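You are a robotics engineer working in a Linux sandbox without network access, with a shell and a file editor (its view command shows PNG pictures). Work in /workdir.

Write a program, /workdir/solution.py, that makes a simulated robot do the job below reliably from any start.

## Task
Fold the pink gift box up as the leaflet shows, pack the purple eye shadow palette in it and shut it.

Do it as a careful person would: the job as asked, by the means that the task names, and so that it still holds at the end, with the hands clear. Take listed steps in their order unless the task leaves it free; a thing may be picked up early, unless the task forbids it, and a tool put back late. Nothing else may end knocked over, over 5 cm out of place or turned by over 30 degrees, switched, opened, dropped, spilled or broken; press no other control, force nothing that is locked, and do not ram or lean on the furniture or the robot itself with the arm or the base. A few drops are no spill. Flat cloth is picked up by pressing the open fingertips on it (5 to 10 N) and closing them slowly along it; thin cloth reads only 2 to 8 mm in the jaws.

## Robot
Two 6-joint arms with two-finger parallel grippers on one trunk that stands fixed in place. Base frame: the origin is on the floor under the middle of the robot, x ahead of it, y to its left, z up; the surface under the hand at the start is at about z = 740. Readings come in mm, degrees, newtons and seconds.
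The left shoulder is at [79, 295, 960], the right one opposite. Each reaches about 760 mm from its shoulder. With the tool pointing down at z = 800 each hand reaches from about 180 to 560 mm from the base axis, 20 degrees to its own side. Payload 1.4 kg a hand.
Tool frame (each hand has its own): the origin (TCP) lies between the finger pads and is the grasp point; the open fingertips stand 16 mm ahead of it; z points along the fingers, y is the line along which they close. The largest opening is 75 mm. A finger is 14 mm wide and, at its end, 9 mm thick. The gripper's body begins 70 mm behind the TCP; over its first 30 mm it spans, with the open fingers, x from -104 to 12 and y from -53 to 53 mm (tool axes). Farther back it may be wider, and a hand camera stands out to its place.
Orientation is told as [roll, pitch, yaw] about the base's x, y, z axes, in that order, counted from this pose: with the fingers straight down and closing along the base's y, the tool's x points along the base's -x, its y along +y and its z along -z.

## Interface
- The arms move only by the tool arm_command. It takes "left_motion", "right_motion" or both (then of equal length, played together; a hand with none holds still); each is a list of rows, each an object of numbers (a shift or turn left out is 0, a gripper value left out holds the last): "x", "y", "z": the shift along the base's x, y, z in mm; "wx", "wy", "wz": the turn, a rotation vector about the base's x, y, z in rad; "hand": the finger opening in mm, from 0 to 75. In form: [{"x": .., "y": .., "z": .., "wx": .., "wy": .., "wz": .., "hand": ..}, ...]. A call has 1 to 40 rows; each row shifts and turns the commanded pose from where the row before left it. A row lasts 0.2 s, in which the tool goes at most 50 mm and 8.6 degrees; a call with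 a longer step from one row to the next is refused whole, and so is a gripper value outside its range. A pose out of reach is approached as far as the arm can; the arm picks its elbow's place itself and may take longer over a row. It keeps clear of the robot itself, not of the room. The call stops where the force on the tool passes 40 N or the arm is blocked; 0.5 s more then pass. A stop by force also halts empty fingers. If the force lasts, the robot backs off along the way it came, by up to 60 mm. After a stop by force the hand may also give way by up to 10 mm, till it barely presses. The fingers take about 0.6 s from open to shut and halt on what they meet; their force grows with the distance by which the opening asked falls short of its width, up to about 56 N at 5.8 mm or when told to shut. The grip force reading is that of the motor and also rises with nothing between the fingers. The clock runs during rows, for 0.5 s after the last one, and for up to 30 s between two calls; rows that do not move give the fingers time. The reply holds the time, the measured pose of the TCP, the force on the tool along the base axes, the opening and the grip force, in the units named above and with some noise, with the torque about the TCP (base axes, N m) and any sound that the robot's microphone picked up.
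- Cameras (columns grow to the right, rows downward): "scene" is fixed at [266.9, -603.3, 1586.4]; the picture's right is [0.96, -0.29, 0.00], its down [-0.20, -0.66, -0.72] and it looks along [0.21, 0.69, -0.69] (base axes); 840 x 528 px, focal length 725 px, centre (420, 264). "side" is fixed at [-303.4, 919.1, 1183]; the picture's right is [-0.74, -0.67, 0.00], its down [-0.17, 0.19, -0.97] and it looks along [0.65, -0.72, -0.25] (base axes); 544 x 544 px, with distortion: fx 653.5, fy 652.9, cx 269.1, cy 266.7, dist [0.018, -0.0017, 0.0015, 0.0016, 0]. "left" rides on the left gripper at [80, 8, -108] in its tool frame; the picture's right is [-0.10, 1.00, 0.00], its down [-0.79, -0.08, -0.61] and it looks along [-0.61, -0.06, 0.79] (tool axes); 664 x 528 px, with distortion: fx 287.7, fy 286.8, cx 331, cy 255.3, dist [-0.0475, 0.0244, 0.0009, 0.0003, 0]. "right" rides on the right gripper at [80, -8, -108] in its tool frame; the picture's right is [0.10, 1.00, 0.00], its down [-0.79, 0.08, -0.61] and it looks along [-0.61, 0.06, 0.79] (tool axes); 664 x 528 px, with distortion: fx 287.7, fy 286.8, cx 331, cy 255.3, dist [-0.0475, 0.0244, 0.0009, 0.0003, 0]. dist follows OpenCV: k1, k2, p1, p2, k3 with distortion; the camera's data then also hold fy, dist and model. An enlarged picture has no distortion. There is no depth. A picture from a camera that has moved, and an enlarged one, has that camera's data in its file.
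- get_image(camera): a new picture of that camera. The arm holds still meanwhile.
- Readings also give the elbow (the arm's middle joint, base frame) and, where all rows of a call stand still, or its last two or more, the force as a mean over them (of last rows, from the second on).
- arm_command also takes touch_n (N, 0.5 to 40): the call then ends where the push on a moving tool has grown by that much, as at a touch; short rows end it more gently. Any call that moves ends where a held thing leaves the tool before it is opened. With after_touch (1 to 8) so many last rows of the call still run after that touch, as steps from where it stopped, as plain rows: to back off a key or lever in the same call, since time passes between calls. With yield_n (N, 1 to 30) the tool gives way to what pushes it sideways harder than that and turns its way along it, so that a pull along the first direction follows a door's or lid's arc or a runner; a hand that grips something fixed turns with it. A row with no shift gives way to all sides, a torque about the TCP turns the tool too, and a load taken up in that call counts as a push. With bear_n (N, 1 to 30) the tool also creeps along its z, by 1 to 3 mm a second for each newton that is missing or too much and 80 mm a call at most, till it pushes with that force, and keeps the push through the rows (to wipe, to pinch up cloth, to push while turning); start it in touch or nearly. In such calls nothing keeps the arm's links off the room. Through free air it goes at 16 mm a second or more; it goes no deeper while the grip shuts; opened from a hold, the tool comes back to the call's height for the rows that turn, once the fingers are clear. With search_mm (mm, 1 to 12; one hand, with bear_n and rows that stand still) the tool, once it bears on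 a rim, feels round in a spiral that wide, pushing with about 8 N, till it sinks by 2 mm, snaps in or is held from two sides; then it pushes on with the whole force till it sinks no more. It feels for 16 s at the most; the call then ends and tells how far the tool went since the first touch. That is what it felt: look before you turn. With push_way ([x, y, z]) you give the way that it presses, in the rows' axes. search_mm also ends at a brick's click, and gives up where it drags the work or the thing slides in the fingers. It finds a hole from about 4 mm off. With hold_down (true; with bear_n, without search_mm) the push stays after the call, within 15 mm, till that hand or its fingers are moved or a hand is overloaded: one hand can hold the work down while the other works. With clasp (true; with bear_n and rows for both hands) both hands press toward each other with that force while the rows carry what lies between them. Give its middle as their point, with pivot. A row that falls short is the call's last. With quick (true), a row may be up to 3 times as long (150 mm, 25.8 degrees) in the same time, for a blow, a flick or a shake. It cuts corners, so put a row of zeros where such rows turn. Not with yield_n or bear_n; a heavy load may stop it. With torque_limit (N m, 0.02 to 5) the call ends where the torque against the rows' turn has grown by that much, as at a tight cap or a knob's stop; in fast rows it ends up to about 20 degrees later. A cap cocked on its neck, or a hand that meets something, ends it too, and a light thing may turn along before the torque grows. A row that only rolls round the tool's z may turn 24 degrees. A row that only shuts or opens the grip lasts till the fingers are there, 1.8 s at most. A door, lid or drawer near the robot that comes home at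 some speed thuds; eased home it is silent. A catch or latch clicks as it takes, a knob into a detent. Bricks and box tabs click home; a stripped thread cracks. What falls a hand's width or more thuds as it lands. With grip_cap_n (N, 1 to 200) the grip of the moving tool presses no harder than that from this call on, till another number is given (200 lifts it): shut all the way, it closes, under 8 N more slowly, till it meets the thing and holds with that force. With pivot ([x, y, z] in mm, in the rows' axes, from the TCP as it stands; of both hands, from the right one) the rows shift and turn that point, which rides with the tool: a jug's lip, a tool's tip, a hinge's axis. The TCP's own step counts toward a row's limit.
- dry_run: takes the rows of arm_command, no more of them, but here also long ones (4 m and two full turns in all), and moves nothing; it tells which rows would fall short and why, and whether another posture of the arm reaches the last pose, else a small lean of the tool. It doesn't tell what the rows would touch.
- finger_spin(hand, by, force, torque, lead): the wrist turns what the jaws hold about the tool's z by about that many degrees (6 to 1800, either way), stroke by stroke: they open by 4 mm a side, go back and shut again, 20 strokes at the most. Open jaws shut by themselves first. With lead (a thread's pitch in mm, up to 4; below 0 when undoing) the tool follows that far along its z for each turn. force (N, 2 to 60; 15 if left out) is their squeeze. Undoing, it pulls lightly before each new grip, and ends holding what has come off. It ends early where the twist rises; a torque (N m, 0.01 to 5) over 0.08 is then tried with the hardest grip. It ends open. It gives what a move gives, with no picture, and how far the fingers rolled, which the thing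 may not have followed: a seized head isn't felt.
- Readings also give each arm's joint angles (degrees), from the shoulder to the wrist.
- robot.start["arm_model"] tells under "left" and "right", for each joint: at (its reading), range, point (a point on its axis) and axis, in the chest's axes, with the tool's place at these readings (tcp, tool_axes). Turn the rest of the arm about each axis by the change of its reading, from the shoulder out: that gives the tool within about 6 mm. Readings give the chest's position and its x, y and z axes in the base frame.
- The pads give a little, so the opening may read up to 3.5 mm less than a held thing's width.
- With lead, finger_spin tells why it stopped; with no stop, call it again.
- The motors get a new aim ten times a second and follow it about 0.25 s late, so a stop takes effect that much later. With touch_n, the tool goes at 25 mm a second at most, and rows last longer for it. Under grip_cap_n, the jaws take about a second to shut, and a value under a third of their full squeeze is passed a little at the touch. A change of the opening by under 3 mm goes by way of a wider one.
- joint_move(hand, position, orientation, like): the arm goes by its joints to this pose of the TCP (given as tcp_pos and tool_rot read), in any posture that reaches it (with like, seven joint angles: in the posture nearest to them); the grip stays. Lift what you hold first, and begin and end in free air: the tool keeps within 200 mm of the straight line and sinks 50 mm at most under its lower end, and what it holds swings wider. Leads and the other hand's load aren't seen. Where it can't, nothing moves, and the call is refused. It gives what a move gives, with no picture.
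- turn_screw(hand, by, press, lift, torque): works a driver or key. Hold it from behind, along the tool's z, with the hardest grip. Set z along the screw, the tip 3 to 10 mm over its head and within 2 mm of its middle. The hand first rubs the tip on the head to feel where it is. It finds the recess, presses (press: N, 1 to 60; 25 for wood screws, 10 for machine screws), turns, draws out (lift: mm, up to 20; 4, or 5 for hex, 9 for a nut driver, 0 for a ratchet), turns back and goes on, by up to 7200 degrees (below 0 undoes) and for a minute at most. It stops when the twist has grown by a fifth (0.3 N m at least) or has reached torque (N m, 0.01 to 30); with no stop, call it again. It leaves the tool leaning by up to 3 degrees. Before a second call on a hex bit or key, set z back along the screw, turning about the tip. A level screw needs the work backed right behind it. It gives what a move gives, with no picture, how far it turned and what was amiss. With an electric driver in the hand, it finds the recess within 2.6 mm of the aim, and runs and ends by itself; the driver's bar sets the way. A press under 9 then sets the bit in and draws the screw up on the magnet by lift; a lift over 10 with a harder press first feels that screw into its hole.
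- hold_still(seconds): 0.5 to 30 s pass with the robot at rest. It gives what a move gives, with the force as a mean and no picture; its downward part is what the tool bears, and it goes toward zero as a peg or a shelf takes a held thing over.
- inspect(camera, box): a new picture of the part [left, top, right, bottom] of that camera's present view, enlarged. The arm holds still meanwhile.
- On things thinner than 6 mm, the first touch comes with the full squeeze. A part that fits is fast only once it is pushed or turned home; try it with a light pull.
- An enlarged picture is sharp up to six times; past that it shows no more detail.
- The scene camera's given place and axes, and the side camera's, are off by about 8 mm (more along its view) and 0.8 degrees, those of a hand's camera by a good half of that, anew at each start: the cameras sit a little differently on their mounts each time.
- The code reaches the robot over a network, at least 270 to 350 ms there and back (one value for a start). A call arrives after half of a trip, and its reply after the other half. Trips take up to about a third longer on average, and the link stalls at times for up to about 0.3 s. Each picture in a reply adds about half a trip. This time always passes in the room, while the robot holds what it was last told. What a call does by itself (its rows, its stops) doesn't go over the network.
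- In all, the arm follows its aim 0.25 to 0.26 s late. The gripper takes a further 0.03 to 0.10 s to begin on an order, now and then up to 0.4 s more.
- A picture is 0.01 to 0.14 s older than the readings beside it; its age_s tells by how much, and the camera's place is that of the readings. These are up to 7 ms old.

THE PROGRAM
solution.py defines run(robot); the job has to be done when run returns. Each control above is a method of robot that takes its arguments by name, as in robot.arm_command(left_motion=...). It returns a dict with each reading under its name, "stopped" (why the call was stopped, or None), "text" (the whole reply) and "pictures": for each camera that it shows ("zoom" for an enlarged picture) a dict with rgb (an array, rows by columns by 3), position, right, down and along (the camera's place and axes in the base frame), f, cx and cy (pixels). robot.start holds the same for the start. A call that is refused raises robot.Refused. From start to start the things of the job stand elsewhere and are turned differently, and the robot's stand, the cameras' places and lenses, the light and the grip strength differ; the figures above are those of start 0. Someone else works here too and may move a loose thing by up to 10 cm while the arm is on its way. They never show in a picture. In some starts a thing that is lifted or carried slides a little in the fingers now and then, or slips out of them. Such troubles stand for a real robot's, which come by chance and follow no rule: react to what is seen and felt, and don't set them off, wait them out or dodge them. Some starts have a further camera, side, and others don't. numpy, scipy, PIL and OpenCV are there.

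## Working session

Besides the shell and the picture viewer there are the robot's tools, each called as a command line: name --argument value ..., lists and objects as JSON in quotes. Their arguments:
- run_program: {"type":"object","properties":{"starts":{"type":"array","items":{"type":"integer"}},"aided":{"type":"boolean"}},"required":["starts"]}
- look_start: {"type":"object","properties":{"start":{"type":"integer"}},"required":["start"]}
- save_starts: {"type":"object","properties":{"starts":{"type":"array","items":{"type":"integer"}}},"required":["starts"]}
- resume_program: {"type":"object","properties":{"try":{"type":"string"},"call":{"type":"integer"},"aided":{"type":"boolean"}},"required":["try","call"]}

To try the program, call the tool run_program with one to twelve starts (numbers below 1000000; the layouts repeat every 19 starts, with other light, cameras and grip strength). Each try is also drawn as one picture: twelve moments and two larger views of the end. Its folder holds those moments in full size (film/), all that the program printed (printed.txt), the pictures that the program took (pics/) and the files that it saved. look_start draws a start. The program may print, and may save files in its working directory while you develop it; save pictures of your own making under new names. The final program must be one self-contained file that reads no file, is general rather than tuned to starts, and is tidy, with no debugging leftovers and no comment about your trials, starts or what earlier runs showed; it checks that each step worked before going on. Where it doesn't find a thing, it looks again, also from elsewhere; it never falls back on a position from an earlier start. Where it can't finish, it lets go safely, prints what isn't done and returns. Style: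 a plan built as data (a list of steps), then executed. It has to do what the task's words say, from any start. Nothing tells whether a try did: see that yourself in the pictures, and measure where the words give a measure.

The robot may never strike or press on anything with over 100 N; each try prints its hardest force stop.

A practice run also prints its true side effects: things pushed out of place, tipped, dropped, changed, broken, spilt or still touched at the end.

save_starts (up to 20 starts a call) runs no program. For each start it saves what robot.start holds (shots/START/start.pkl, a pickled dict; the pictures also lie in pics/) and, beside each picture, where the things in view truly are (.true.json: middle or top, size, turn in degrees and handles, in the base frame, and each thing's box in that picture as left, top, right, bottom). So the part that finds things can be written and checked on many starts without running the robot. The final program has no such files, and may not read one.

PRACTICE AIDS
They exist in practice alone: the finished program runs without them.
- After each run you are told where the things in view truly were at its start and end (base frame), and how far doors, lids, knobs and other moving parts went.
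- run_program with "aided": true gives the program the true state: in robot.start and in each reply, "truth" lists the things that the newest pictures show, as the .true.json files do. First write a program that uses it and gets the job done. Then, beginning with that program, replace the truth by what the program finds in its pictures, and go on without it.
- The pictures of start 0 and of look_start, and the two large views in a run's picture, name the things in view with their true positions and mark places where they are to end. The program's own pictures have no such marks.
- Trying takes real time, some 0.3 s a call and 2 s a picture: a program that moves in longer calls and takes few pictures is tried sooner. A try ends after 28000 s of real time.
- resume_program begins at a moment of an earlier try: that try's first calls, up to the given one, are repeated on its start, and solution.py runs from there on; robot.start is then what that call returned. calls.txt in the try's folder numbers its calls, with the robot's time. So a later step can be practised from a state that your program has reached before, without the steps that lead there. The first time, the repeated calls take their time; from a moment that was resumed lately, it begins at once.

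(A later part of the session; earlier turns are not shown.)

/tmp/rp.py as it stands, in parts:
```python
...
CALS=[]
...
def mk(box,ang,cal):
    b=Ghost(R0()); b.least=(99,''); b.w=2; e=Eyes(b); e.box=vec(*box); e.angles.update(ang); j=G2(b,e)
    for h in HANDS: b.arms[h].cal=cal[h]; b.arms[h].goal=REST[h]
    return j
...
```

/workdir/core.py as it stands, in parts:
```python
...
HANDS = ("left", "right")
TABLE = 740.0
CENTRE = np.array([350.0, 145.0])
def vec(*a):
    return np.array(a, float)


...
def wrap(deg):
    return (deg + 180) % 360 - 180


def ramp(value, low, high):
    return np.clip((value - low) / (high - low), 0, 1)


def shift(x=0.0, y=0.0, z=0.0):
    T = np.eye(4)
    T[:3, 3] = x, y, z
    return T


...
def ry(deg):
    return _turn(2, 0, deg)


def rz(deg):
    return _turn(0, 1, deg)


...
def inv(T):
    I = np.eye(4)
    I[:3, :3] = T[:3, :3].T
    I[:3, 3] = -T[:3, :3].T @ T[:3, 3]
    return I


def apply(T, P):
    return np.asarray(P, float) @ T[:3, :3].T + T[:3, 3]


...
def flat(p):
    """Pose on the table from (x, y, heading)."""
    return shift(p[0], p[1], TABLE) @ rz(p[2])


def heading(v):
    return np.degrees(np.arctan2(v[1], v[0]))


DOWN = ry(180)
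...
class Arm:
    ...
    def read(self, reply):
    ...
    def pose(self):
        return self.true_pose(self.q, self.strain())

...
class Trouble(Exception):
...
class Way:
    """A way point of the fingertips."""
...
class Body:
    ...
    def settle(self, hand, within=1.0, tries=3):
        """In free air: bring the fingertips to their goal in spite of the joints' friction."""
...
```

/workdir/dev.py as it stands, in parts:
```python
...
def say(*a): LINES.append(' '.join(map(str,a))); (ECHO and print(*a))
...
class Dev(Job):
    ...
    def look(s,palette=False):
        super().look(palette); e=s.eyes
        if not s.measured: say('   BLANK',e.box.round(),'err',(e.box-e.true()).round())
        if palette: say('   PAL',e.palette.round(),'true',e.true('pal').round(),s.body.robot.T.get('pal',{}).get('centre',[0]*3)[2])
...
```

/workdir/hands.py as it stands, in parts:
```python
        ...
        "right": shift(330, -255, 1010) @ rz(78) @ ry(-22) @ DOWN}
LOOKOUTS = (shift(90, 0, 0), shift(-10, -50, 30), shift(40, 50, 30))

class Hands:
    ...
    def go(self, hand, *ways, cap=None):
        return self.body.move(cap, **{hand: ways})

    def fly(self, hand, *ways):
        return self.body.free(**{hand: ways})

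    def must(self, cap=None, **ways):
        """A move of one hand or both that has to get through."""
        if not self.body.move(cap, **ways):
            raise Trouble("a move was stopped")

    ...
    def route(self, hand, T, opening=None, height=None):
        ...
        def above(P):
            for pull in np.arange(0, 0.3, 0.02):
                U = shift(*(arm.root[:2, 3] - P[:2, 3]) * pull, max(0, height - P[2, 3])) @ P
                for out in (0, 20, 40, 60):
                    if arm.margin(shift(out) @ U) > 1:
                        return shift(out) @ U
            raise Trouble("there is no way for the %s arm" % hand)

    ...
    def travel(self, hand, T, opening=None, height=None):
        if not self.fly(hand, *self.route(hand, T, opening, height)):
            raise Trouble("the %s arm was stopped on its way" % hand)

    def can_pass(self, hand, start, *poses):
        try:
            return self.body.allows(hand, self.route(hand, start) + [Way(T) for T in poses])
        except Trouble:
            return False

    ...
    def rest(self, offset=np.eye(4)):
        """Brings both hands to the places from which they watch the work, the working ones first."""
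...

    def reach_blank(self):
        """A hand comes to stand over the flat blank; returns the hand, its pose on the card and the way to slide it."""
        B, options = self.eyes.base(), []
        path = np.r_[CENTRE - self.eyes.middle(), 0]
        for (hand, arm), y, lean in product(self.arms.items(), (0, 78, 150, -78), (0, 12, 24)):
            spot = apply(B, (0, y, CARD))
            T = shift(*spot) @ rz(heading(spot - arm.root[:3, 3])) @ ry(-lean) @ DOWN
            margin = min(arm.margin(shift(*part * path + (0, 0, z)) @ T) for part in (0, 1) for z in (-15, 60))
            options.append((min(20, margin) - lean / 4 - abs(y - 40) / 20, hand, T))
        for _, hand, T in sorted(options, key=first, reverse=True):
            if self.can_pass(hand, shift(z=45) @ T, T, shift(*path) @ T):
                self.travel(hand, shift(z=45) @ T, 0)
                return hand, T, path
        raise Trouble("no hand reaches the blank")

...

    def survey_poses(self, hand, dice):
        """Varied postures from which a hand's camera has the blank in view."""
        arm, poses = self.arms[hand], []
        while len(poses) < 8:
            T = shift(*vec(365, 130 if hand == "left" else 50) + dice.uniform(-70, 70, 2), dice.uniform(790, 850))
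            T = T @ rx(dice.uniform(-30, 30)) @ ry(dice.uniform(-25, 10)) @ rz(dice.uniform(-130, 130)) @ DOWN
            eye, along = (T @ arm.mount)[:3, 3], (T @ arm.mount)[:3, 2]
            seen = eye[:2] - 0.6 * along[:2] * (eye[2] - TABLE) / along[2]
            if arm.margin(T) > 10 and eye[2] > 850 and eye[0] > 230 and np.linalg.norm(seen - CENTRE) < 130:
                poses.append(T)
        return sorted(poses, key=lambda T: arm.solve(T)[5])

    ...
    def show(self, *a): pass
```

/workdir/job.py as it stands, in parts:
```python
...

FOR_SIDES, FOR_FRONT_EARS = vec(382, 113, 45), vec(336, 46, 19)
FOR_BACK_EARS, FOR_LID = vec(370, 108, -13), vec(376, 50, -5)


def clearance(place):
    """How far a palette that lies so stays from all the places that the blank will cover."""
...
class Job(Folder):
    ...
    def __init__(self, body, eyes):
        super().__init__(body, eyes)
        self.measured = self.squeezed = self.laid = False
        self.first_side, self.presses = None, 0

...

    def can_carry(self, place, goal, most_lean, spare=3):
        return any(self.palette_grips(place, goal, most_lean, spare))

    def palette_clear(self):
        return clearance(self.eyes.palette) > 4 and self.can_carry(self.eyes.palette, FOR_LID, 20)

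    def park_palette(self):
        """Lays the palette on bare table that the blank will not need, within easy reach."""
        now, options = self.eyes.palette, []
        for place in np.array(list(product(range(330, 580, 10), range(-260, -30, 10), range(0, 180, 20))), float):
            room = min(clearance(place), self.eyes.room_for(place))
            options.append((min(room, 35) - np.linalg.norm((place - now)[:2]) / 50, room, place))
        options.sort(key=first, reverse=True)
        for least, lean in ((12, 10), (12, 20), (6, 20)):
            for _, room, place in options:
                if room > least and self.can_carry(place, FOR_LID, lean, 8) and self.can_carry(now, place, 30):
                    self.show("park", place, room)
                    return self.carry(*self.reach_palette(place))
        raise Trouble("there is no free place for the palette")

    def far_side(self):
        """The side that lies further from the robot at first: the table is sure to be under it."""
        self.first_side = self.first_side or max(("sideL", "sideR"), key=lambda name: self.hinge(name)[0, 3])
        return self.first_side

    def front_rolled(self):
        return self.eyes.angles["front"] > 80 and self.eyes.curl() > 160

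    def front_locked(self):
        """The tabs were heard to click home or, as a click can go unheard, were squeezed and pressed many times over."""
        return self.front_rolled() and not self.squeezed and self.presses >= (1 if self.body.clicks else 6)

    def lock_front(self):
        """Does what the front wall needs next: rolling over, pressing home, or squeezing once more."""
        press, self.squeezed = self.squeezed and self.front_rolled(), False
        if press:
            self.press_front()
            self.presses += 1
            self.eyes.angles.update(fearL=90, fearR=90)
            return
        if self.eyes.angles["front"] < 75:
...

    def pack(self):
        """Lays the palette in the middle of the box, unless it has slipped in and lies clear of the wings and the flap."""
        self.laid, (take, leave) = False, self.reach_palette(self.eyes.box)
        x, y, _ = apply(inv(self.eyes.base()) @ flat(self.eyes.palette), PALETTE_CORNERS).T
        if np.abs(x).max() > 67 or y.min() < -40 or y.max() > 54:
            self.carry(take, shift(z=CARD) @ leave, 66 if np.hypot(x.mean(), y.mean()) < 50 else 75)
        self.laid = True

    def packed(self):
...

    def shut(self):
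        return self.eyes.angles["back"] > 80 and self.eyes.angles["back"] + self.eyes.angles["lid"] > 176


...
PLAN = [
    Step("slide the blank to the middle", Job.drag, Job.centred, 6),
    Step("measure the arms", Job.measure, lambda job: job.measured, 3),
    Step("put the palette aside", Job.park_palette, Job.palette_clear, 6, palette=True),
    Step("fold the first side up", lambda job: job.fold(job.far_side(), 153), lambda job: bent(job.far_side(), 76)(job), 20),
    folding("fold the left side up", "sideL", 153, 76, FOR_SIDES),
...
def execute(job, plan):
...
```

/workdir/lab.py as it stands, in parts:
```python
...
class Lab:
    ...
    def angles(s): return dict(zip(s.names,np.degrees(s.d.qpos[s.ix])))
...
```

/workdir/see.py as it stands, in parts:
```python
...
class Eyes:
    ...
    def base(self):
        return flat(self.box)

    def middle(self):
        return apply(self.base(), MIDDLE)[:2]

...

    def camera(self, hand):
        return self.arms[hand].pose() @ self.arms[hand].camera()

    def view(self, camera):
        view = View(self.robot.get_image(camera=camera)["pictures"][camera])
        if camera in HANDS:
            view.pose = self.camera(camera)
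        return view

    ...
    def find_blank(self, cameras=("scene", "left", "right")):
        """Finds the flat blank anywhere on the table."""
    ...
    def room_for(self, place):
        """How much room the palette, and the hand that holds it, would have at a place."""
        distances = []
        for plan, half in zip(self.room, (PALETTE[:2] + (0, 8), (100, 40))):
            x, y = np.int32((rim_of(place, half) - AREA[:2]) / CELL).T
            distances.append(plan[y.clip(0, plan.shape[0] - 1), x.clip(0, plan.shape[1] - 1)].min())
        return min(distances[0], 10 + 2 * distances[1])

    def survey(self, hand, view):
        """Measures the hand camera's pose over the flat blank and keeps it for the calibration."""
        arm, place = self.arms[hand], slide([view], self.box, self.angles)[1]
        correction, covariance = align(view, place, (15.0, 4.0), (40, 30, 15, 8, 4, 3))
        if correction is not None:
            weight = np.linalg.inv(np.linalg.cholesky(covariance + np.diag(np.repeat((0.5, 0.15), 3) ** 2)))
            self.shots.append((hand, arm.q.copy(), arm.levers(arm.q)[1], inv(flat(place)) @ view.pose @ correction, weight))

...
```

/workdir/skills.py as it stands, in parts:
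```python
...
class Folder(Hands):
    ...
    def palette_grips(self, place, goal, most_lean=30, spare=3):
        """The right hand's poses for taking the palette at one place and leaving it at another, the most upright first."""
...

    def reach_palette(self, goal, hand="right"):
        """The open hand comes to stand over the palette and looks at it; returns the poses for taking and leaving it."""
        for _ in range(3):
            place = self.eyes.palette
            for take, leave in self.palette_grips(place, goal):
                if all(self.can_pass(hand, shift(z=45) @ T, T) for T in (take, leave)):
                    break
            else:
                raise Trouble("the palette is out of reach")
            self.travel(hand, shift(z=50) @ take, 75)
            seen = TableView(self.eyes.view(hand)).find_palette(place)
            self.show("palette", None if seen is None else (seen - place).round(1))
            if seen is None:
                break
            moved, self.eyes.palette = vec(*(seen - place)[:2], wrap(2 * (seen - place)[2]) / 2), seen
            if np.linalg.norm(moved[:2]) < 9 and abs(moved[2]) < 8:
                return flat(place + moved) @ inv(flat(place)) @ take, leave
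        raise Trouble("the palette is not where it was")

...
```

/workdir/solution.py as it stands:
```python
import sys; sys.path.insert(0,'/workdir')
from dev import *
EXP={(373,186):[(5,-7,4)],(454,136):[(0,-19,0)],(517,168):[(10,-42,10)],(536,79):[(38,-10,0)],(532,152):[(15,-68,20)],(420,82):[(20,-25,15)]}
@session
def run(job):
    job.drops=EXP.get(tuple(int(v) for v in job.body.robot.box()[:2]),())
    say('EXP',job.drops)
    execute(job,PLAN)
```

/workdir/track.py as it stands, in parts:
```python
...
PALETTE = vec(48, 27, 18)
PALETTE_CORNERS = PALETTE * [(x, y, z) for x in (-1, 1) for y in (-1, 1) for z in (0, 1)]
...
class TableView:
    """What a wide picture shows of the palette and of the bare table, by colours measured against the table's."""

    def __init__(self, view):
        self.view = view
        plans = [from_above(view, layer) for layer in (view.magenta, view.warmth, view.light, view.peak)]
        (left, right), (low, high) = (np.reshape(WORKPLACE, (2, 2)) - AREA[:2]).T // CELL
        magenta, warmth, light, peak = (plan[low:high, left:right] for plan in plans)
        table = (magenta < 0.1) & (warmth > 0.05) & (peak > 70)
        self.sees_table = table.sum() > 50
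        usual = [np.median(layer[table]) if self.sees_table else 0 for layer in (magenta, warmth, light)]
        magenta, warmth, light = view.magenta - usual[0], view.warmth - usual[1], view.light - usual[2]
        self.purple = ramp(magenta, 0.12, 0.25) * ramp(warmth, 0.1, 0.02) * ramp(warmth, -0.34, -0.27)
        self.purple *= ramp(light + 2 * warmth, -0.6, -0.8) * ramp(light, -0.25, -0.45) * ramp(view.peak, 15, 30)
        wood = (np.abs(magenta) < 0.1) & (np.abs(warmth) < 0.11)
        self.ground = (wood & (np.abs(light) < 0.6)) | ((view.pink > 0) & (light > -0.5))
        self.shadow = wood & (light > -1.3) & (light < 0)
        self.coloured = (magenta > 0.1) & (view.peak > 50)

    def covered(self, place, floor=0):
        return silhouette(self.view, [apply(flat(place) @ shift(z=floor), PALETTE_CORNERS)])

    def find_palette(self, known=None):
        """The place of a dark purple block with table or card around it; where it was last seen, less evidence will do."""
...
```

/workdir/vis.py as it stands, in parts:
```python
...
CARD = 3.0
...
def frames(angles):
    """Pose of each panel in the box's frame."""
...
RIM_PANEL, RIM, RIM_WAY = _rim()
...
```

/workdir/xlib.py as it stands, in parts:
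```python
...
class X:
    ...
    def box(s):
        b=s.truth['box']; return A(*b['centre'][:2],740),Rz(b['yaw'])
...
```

```bash
cd /workdir; cp -r core.py vis.py track.py see.py hands.py skills.py job.py /tmp/ 2>/dev/null; mkdir -p old/ctx15; cp core.py vis.py track.py see.py hands.py skills.py job.py old/ctx15/; rm /tmp/{core,vis,track,see,hands,skills,job}.py
cat > /tmp/ed.py <<'E'
import re
def sub(f,a,b):
    s=open('/workdir/'+f).read(); assert s.count(a)==1,(f,a,s.count(a)); open('/workdir/'+f,'w').write(s.replace(a,b))
def between(f,a,z,b):
    s=open('/workdir/'+f).read(); i=s.index(a); k=s.index(z,i) if z else len(s); open('/workdir/'+f,'w').write(s[:i]+b+s[k:])
E
cat > /tmp/e1.py <<'E'
import sys; sys.path.insert(0,'/tmp')
from ed import *
sub('track.py','''    def __init__(self, view):
        self.view = view
        plans''','''    def __init__(self, view, into_box=False):
        self.view = view
        plans''')
sub('track.py','''        self.coloured = (magenta > 0.1) & (view.peak > 50)
''','''        self.coloured = (magenta > 0.1) & (view.peak > 50)
        if into_box:
            self.purple *= ramp(warmth, -0.02, -0.1)
            self.shadow |= (view.pink > 0) & (warmth > -0.04)
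''')
sub('see.py','''    def camera(self, hand):''','''    def palette_in_box(self):
        return self.angles["back"] > 30 and np.linalg.norm((self.palette - self.box)[:2]) < 55

    def camera(self, hand):''')
sub('see.py','''    def survey(self, hand, view):''','''    def finger_room(self, place):
        """How far the box's standing parts stay from open fingers that take the palette at a place."""
        P = np.einsum("nij,nj->ni", (inv(flat(place)) @ self.base() @ frames(self.angles))[RIM_PANEL], RIM)
        return (np.abs(P[P[:, 2] > 8, :2]) - (50, 52)).max(1).min(initial=99)

    def survey(self, hand, view):''')
between('hands.py','    def reach_blank(self):','    def survey_poses','''    def reach_over(self, hands, spots, path):
        """Closed fingertips come to stand over a spot, the earlier in the list the better, from which they can follow a path."""
        options = []
        for hand, (rank, spot), (lean, roll) in product(hands, enumerate(spots), SLIDING_POSTURES):
            arm = self.arms[hand]
            T = shift(*spot) @ rz(heading(spot - arm.root[:3, 3])) @ ry(-lean) @ rz(roll) @ DOWN
            margin = min(arm.margin(shift(*part * path + (0, 0, z)) @ T) for part in (0, 1) for z in (-15, 60))
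            options.append((min(20, margin) - abs(lean) / 4 - 1.5 * rank, hand, T))
        for _, hand, T in sorted(options, key=first, reverse=True):
            if self.can_pass(hand, shift(z=45) @ T, T, shift(*path) @ T):
                self.travel(hand, shift(z=45) @ T, 0)
                return hand, T, path
        raise Trouble("no hand reaches that far")

    def slide(self, hand, T, path):
        """Presses closed fingertips on something and slides it along a path."""
        arm, press = self.arms[hand], vec(0, 0, -8)
        for _ in range(2):
            self.must(**{hand: [Way(T), Way(T, press)]})
            T = shift(z=arm.pose()[2, 3] - T[2, 3]) @ T
        self.show("press", hand, self.eyes.base())
        pull = press + 3.6 * path / np.linalg.norm(path)
        self.go(hand, Way(T, pull), Way(shift(*path) @ T, pull))
        T = arm.pose()
        self.go(hand, Way(T, speed=100))
        self.fly(hand, Way(shift(z=40) @ T, speed=100))

    def reach_blank(self):
        spots = [apply(self.eyes.base(), (0, y, CARD)) for y in (78, 0, 150, -78)]
        return self.reach_over(HANDS, spots, np.r_[CENTRE - self.eyes.middle(), 0])

    def drag(self):
        """Slides the flat blank to the middle of the workplace."""
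        before, stroke = self.eyes.middle(), self.reach_blank()
        if self.eyes.find_blank(("scene",)) and np.linalg.norm(self.eyes.middle() - before) > 30:
            self.rest()
            stroke = self.reach_blank()
        self.slide(*stroke)

''')
sub('hands.py','''LOOKOUTS =''','''SLIDING_POSTURES = ((0, 0), (12, 0), (24, 0), (36, 0), (-25, 90), (-25, -90))
LOOKOUTS =''')
between('skills.py','    def reach_palette(self',None,'''    def can_carry(self, place, goal, most_lean, spare=3):
        return any(self.palette_grips(place, goal, most_lean, spare))

    def reach_palette(self, goal, hand="right"):
        """The open hand comes to stand over the palette and looks at it; returns the poses for taking and leaving it, if any."""
        for _ in range(3):
            place = self.eyes.palette
            for take, leave in self.palette_grips(place, goal):
                if all(self.can_pass(hand, shift(z=45) @ T, T) for T in (take, leave)):
                    break
            else:
                return None
            self.travel(hand, shift(z=50) @ take, 75)
            seen = TableView(self.eyes.view(hand), self.eyes.palette_in_box()).find_palette(place)
            self.show("palette", None if seen is None else (seen - place).round(1))
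            if seen is None:
                break
            moved, self.eyes.palette = vec(*(seen - place)[:2], wrap(2 * (seen - place)[2]) / 2), seen
            if np.linalg.norm(moved[:2]) < 9 and abs(moved[2]) < 8:
                return flat(place + moved) @ inv(flat(place)) @ take, leave
        raise Trouble("the palette is not where it was")

    def free_palette(self):
        """Slides the palette over bare table to the nearest place where the fingers can take it."""
        now, paths = self.eyes.palette, np.array(list(product(range(-160, 161, 20), range(-160, 161, 20), [0])), float)
        for path in sorted(paths[np.linalg.norm(paths, axis=1) > 30], key=np.linalg.norm):
            room = min(self.eyes.room_for(now + path / 2), self.eyes.room_for(now + path), self.eyes.finger_room(now + path) - 15)
            if room > 0 and self.can_carry(now + path, FOR_LID, 30, 8):
                ahead = np.clip(apply(rz(-now[2]), path), (-28, -10, PALETTE[2]), (28, 10, PALETTE[2]))
                self.show("free", now, path)
                return self.slide(*self.reach_over(["right"], [apply(flat(now), ahead)], path))
        raise Trouble("there is no place to slide the palette to")

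    def move_palette(self, goal, floor=0):
        """Carries the palette to a place and says so; where the fingers cannot take it, only slides it to where they can."""
        grips = self.reach_palette(goal)
        if grips is None or self.eyes.finger_room(self.eyes.palette) < 4:
            self.free_palette()
            return False
        self.carry(grips[0], shift(z=floor) @ grips[1])
        return True

    def centre_palette(self, hand="right"):
        """Says whether a palette that slipped into the box lies clear of the wings and the flap; if not, slides it to the middle."""
        grips = self.reach_palette(self.eyes.box)
        x, y, _ = apply(inv(self.eyes.base()) @ flat(self.eyes.palette), PALETTE_CORNERS).T
        clear = np.abs(x).max() < 67 and -40 < y.min() and y.max() < 54
        if grips and not clear:
            T = shift(z=PALETTE[2] - 2) @ grips[0]
            self.go(hand, Way(shift(z=25) @ T, opening=0, time=1))
            self.slide(hand, T, apply(rz(self.eyes.box[2]), (-x.mean(), 4 - y.mean(), 0)))
        return clear

    def carry(self, take, leave, hand="right"):
        """Picks the palette up across its width and lays it down elsewhere, or back if the way is barred."""
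        arm = self.arms[hand]
        self.go(hand, Way(shift(z=30) @ take))
        self.body.settle(hand)
        self.must(25, **{hand: [Way(take), Way(take, opening=0, time=1)]})
        self.show("grip", hand, flat(self.eyes.palette))
        for T in (leave, take):
            if not 48 < arm.width < 58:
                raise Trouble("the fingers do not hold the palette")
            with suppress(Trouble, self.body.robot.Refused):
                self.travel(hand, shift(z=55) @ T, height=TABLE + 62)
                break
        self.body.settle(hand)
        self.go(hand, Way(T, speed=40))
        self.show("down", hand, T)
        self.go(hand, Way(T, opening=66, time=0.8), cap=200)
        self.fly(hand, Way(shift(z=60) @ T, speed=80))
        self.show("left")
''')
between('job.py','    def can_carry(self','    def palette_clear','')
sub('job.py','''                    return self.carry(*self.reach_palette(place))
        raise Trouble("there is no free place for the palette")
''','''                    return self.move_palette(place)
        self.free_palette()
''')
between('job.py','    def pack(self):','    def shut(self)','''    def pack(self):
        self.laid = False
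        self.laid = self.centre_palette() if self.eyes.palette_in_box() else self.move_palette(self.eyes.box, CARD)

    def packed(self):
        return self.laid and self.eyes.palette_in_box()

''')
sub('job.py','''FOR_SIDES, FOR_FRONT_EARS = vec(382, 113, 45), vec(336, 46, 19)
FOR_BACK_EARS, FOR_LID = vec(370, 108, -13), vec(376, 50, -5)


''','\n')
E
python /tmp/e1.py; head -20 skills.py; head -8 job.py; grep -n "slide" *.py | grep -v "^lab\|^xlib\|^solution" | head -30
```

```text
from hands import *

Flap = namedtuple("Flap", "crease outward width")
FLAPS = {"sideR": Flap((76.5, 0), 0, 43), "sideL": Flap((-76.5, 0), 180, 43),
         "wingR": Flap((72, 163), 0, 35), "wingL": Flap((-72, 163), 180, 35),
         "flap": Flap((0, 202.5), 90, 34.2), "inner": Flap((0, -103), -90, 44),
         "front": Flap((0, -56.6), -90, 43.1), "back": Flap((0, 56.6), 90, 42.8)}
FRONT, STRIP, BACK, LID = 43.1, 6.6, 42.8, 103.1
FINGER, SPREAD = 8, 44
FACE = CARD / 2


def ray(angle):
    """The direction of a panel that is turned up by this angle, in its crease's frame."""
    return vec(cosd(angle), 0, sind(angle))


class Folder(Hands):
    """The ways of bending the card. Each works in the frame of a crease: x outward, y along it, z up."""

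from skills import *


def clearance(place):
    """How far a palette that lies so stays from all the places that the blank will cover."""
    P = rim_of(place, PALETTE)
    distances = [np.linalg.norm(P - CENTRE, axis=1).min() - 205]
    for box in (FOR_FRONT_EARS, FOR_BACK_EARS, FOR_LID):
hands.py:132:    def slide(self, hand, T, path):
hands.py:133:        """Presses closed fingertips on something and slides it along a path."""
hands.py:155:        self.slide(*stroke)
job.py:108:    Step("slide the blank to the middle", Job.drag, Job.centred, 6),
see.py:107:        arm, place = self.arms[hand], slide([view], self.box, self.angles)[1]
skills.py:412:        """Pinches a standing side and slides the box toward a place, as far as one wrist can."""
skills.py:479:                return self.slide(*self.reach_over(["right"], [apply(flat(now), ahead)], path))
skills.py:480:        raise Trouble("there is no place to slide the palette to")
skills.py:483:        """Carries the palette to a place and says so; where the fingers cannot take it, only slides it to where they can."""
skills.py:492:        """Says whether a palette that slipped into the box lies clear of the wings and the flap; if not, slides it to the middle."""
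skills.py:499:            self.slide(hand, T, apply(rz(self.eyes.box[2]), (-x.mean(), 4 - y.mean(), 0)))
track.py:64:def slide(views, place, angles):
track.py:145:        place = slide(views, place, angles)[1]
```

```bash
cd /workdir; cat > /tmp/e2.py <<'E'
import sys; sys.path.insert(0,'/tmp')
from ed import *
sub('hands.py','def slide(self, hand, T, path)','def pull(self, hand, T, path)')
sub('hands.py','''        pull = press + 3.6 * path / np.linalg.norm(path)
        self.go(hand, Way(T, pull), Way(shift(*path) @ T, pull))''','''        push = press + 3.6 * path / np.linalg.norm(path)
        self.go(hand, Way(T, push), Way(shift(*path) @ T, push))''')
sub('hands.py','self.slide(*stroke)','self.pull(*stroke)')
sub('hands.py','for pull in np.arange(0, 0.3, 0.02):','for inward in np.arange(0, 0.3, 0.02):')
sub('hands.py','P[:2, 3]) * pull,','P[:2, 3]) * inward,')
sub('skills.py','self.slide(*self','self.pull(*self')
sub('skills.py','self.slide(hand','self.pull(hand')
sub('skills.py','''FACE = CARD / 2
''','''FACE = CARD / 2
FOR_SIDES, FOR_FRONT_EARS = vec(382, 113, 45), vec(336, 46, 19)
FOR_BACK_EARS, FOR_LID = vec(370, 108, -13), vec(376, 50, -5)
''')
sub('job.py','''        now, options = self.eyes.palette, []
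''','''        now, options = self.eyes.palette, []
        if not self.can_carry(now, now, 30):
            return self.free_palette()
''')
E
python /tmp/e2.py; cat > stub.py <<'E'
import sys; sys.path.insert(0,'/workdir')
from dev import *
# quick test: put the palette out of reach, then park it
EXP={(472,84):(670,-110),(384,36):(195,-180),(334,159):(195,-70),(503,232):(655,-30),(429,185):(600,-150),(517,168):(675,-170)}
@session
def run(job):
    key=min(EXP,key=lambda k:np.linalg.norm(job.body.robot.box()[:2]-k)); goal=vec(*EXP[key]); say('EXP',goal)
    execute(job,PLAN[:2])
    for _ in range(3):
        job.look(True); now=job.eyes.palette; path=np.r_[goal-now[:2],0]
        if np.linalg.norm(path)<15: break
        if path@path>150**2: path*=150/np.linalg.norm(path)
        back=np.clip(apply(rz(-now[2]),-path),(-28,-10,18),(28,10,18))
        try: job.pull(*job.reach_over(['right'],[apply(flat(now),back)],path))
        except Trouble as e: say('SETUP',e); goal=now[:2]+.75*path[:2]
    execute(job,PLAN[2:3])
E
cp stub.py solution.py; cat > /tmp/t1.py <<'E'
import sys; sys.path.insert(0,'/workdir'); sys.path.insert(0,'/tmp')
from rp import *
import time
for p in [(670,-110,10),(670,-110,100),(594,-151,99),(700,-170,150),(655,-30,0),(680,0,0),(195,-180,170),(170,-180,170),(195,-70,0),(175,-70,90)]:
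    j=mk(vec(345,105,0),{},CALS[1]); j.eyes.palette=vec(*p); j.eyes.room_for=lambda p:30
    j.show=lambda tag,*a:(print('  ',tag,*a) if tag=='free' else 0)
    t=time.time()
    try: j.free_palette(); print(p,'ok',j.body.least,round(time.time()-t,1))
    except Trouble as e: print(p,e)
E
OMP_NUM_THREADS=1 python /tmp/t1.py
```

```text
   free [ 670. -110.   10.] [-40.   0.   0.]
(670, -110, 10) ok (np.float64(39.94543107854237), 'r3') 0.3
   free [ 670. -110.  100.] [-100.  -60.    0.]
(670, -110, 100) ok (np.float64(30.928547649833405), 'r3') 10.9
   free [ 594. -151.   99.] [-40.   0.   0.]
(594, -151, 99) ok (np.float64(46.973238679747126), 'r3') 0.1
   free [ 700. -170.  150.] [-60. -20.   0.]
(700, -170, 150) ok (np.float64(31.165184302822873), 'r3') 1.3
   free [655. -30.   0.] [-40. -20.   0.]
(655, -30, 0) ok (np.float64(32.707371549692205), 'r3') 0.4
   free [680.   0.   0.] [-60. -60.   0.]
(680, 0, 0) no hand reaches that far
   free [ 195. -180.  170.] [60.  0.  0.]
(195, -180, 170) ok (np.float64(25.69067867625634), 'r4') 2.2
   free [ 170. -180.  170.] [80.  0.  0.]
(170, -180, 170) ok (np.float64(26.377133420708134), 'r4') 4.5
   free [195. -70.   0.] [60.  0.  0.]
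(195, -70, 0) ok (np.float64(46.45538051374254), 'r4') 2.1
   free [175. -70.  90.] [80.  0.  0.]
(175, -70, 90) ok (np.float64(18.620797765279434), 'r4') 3.9
```

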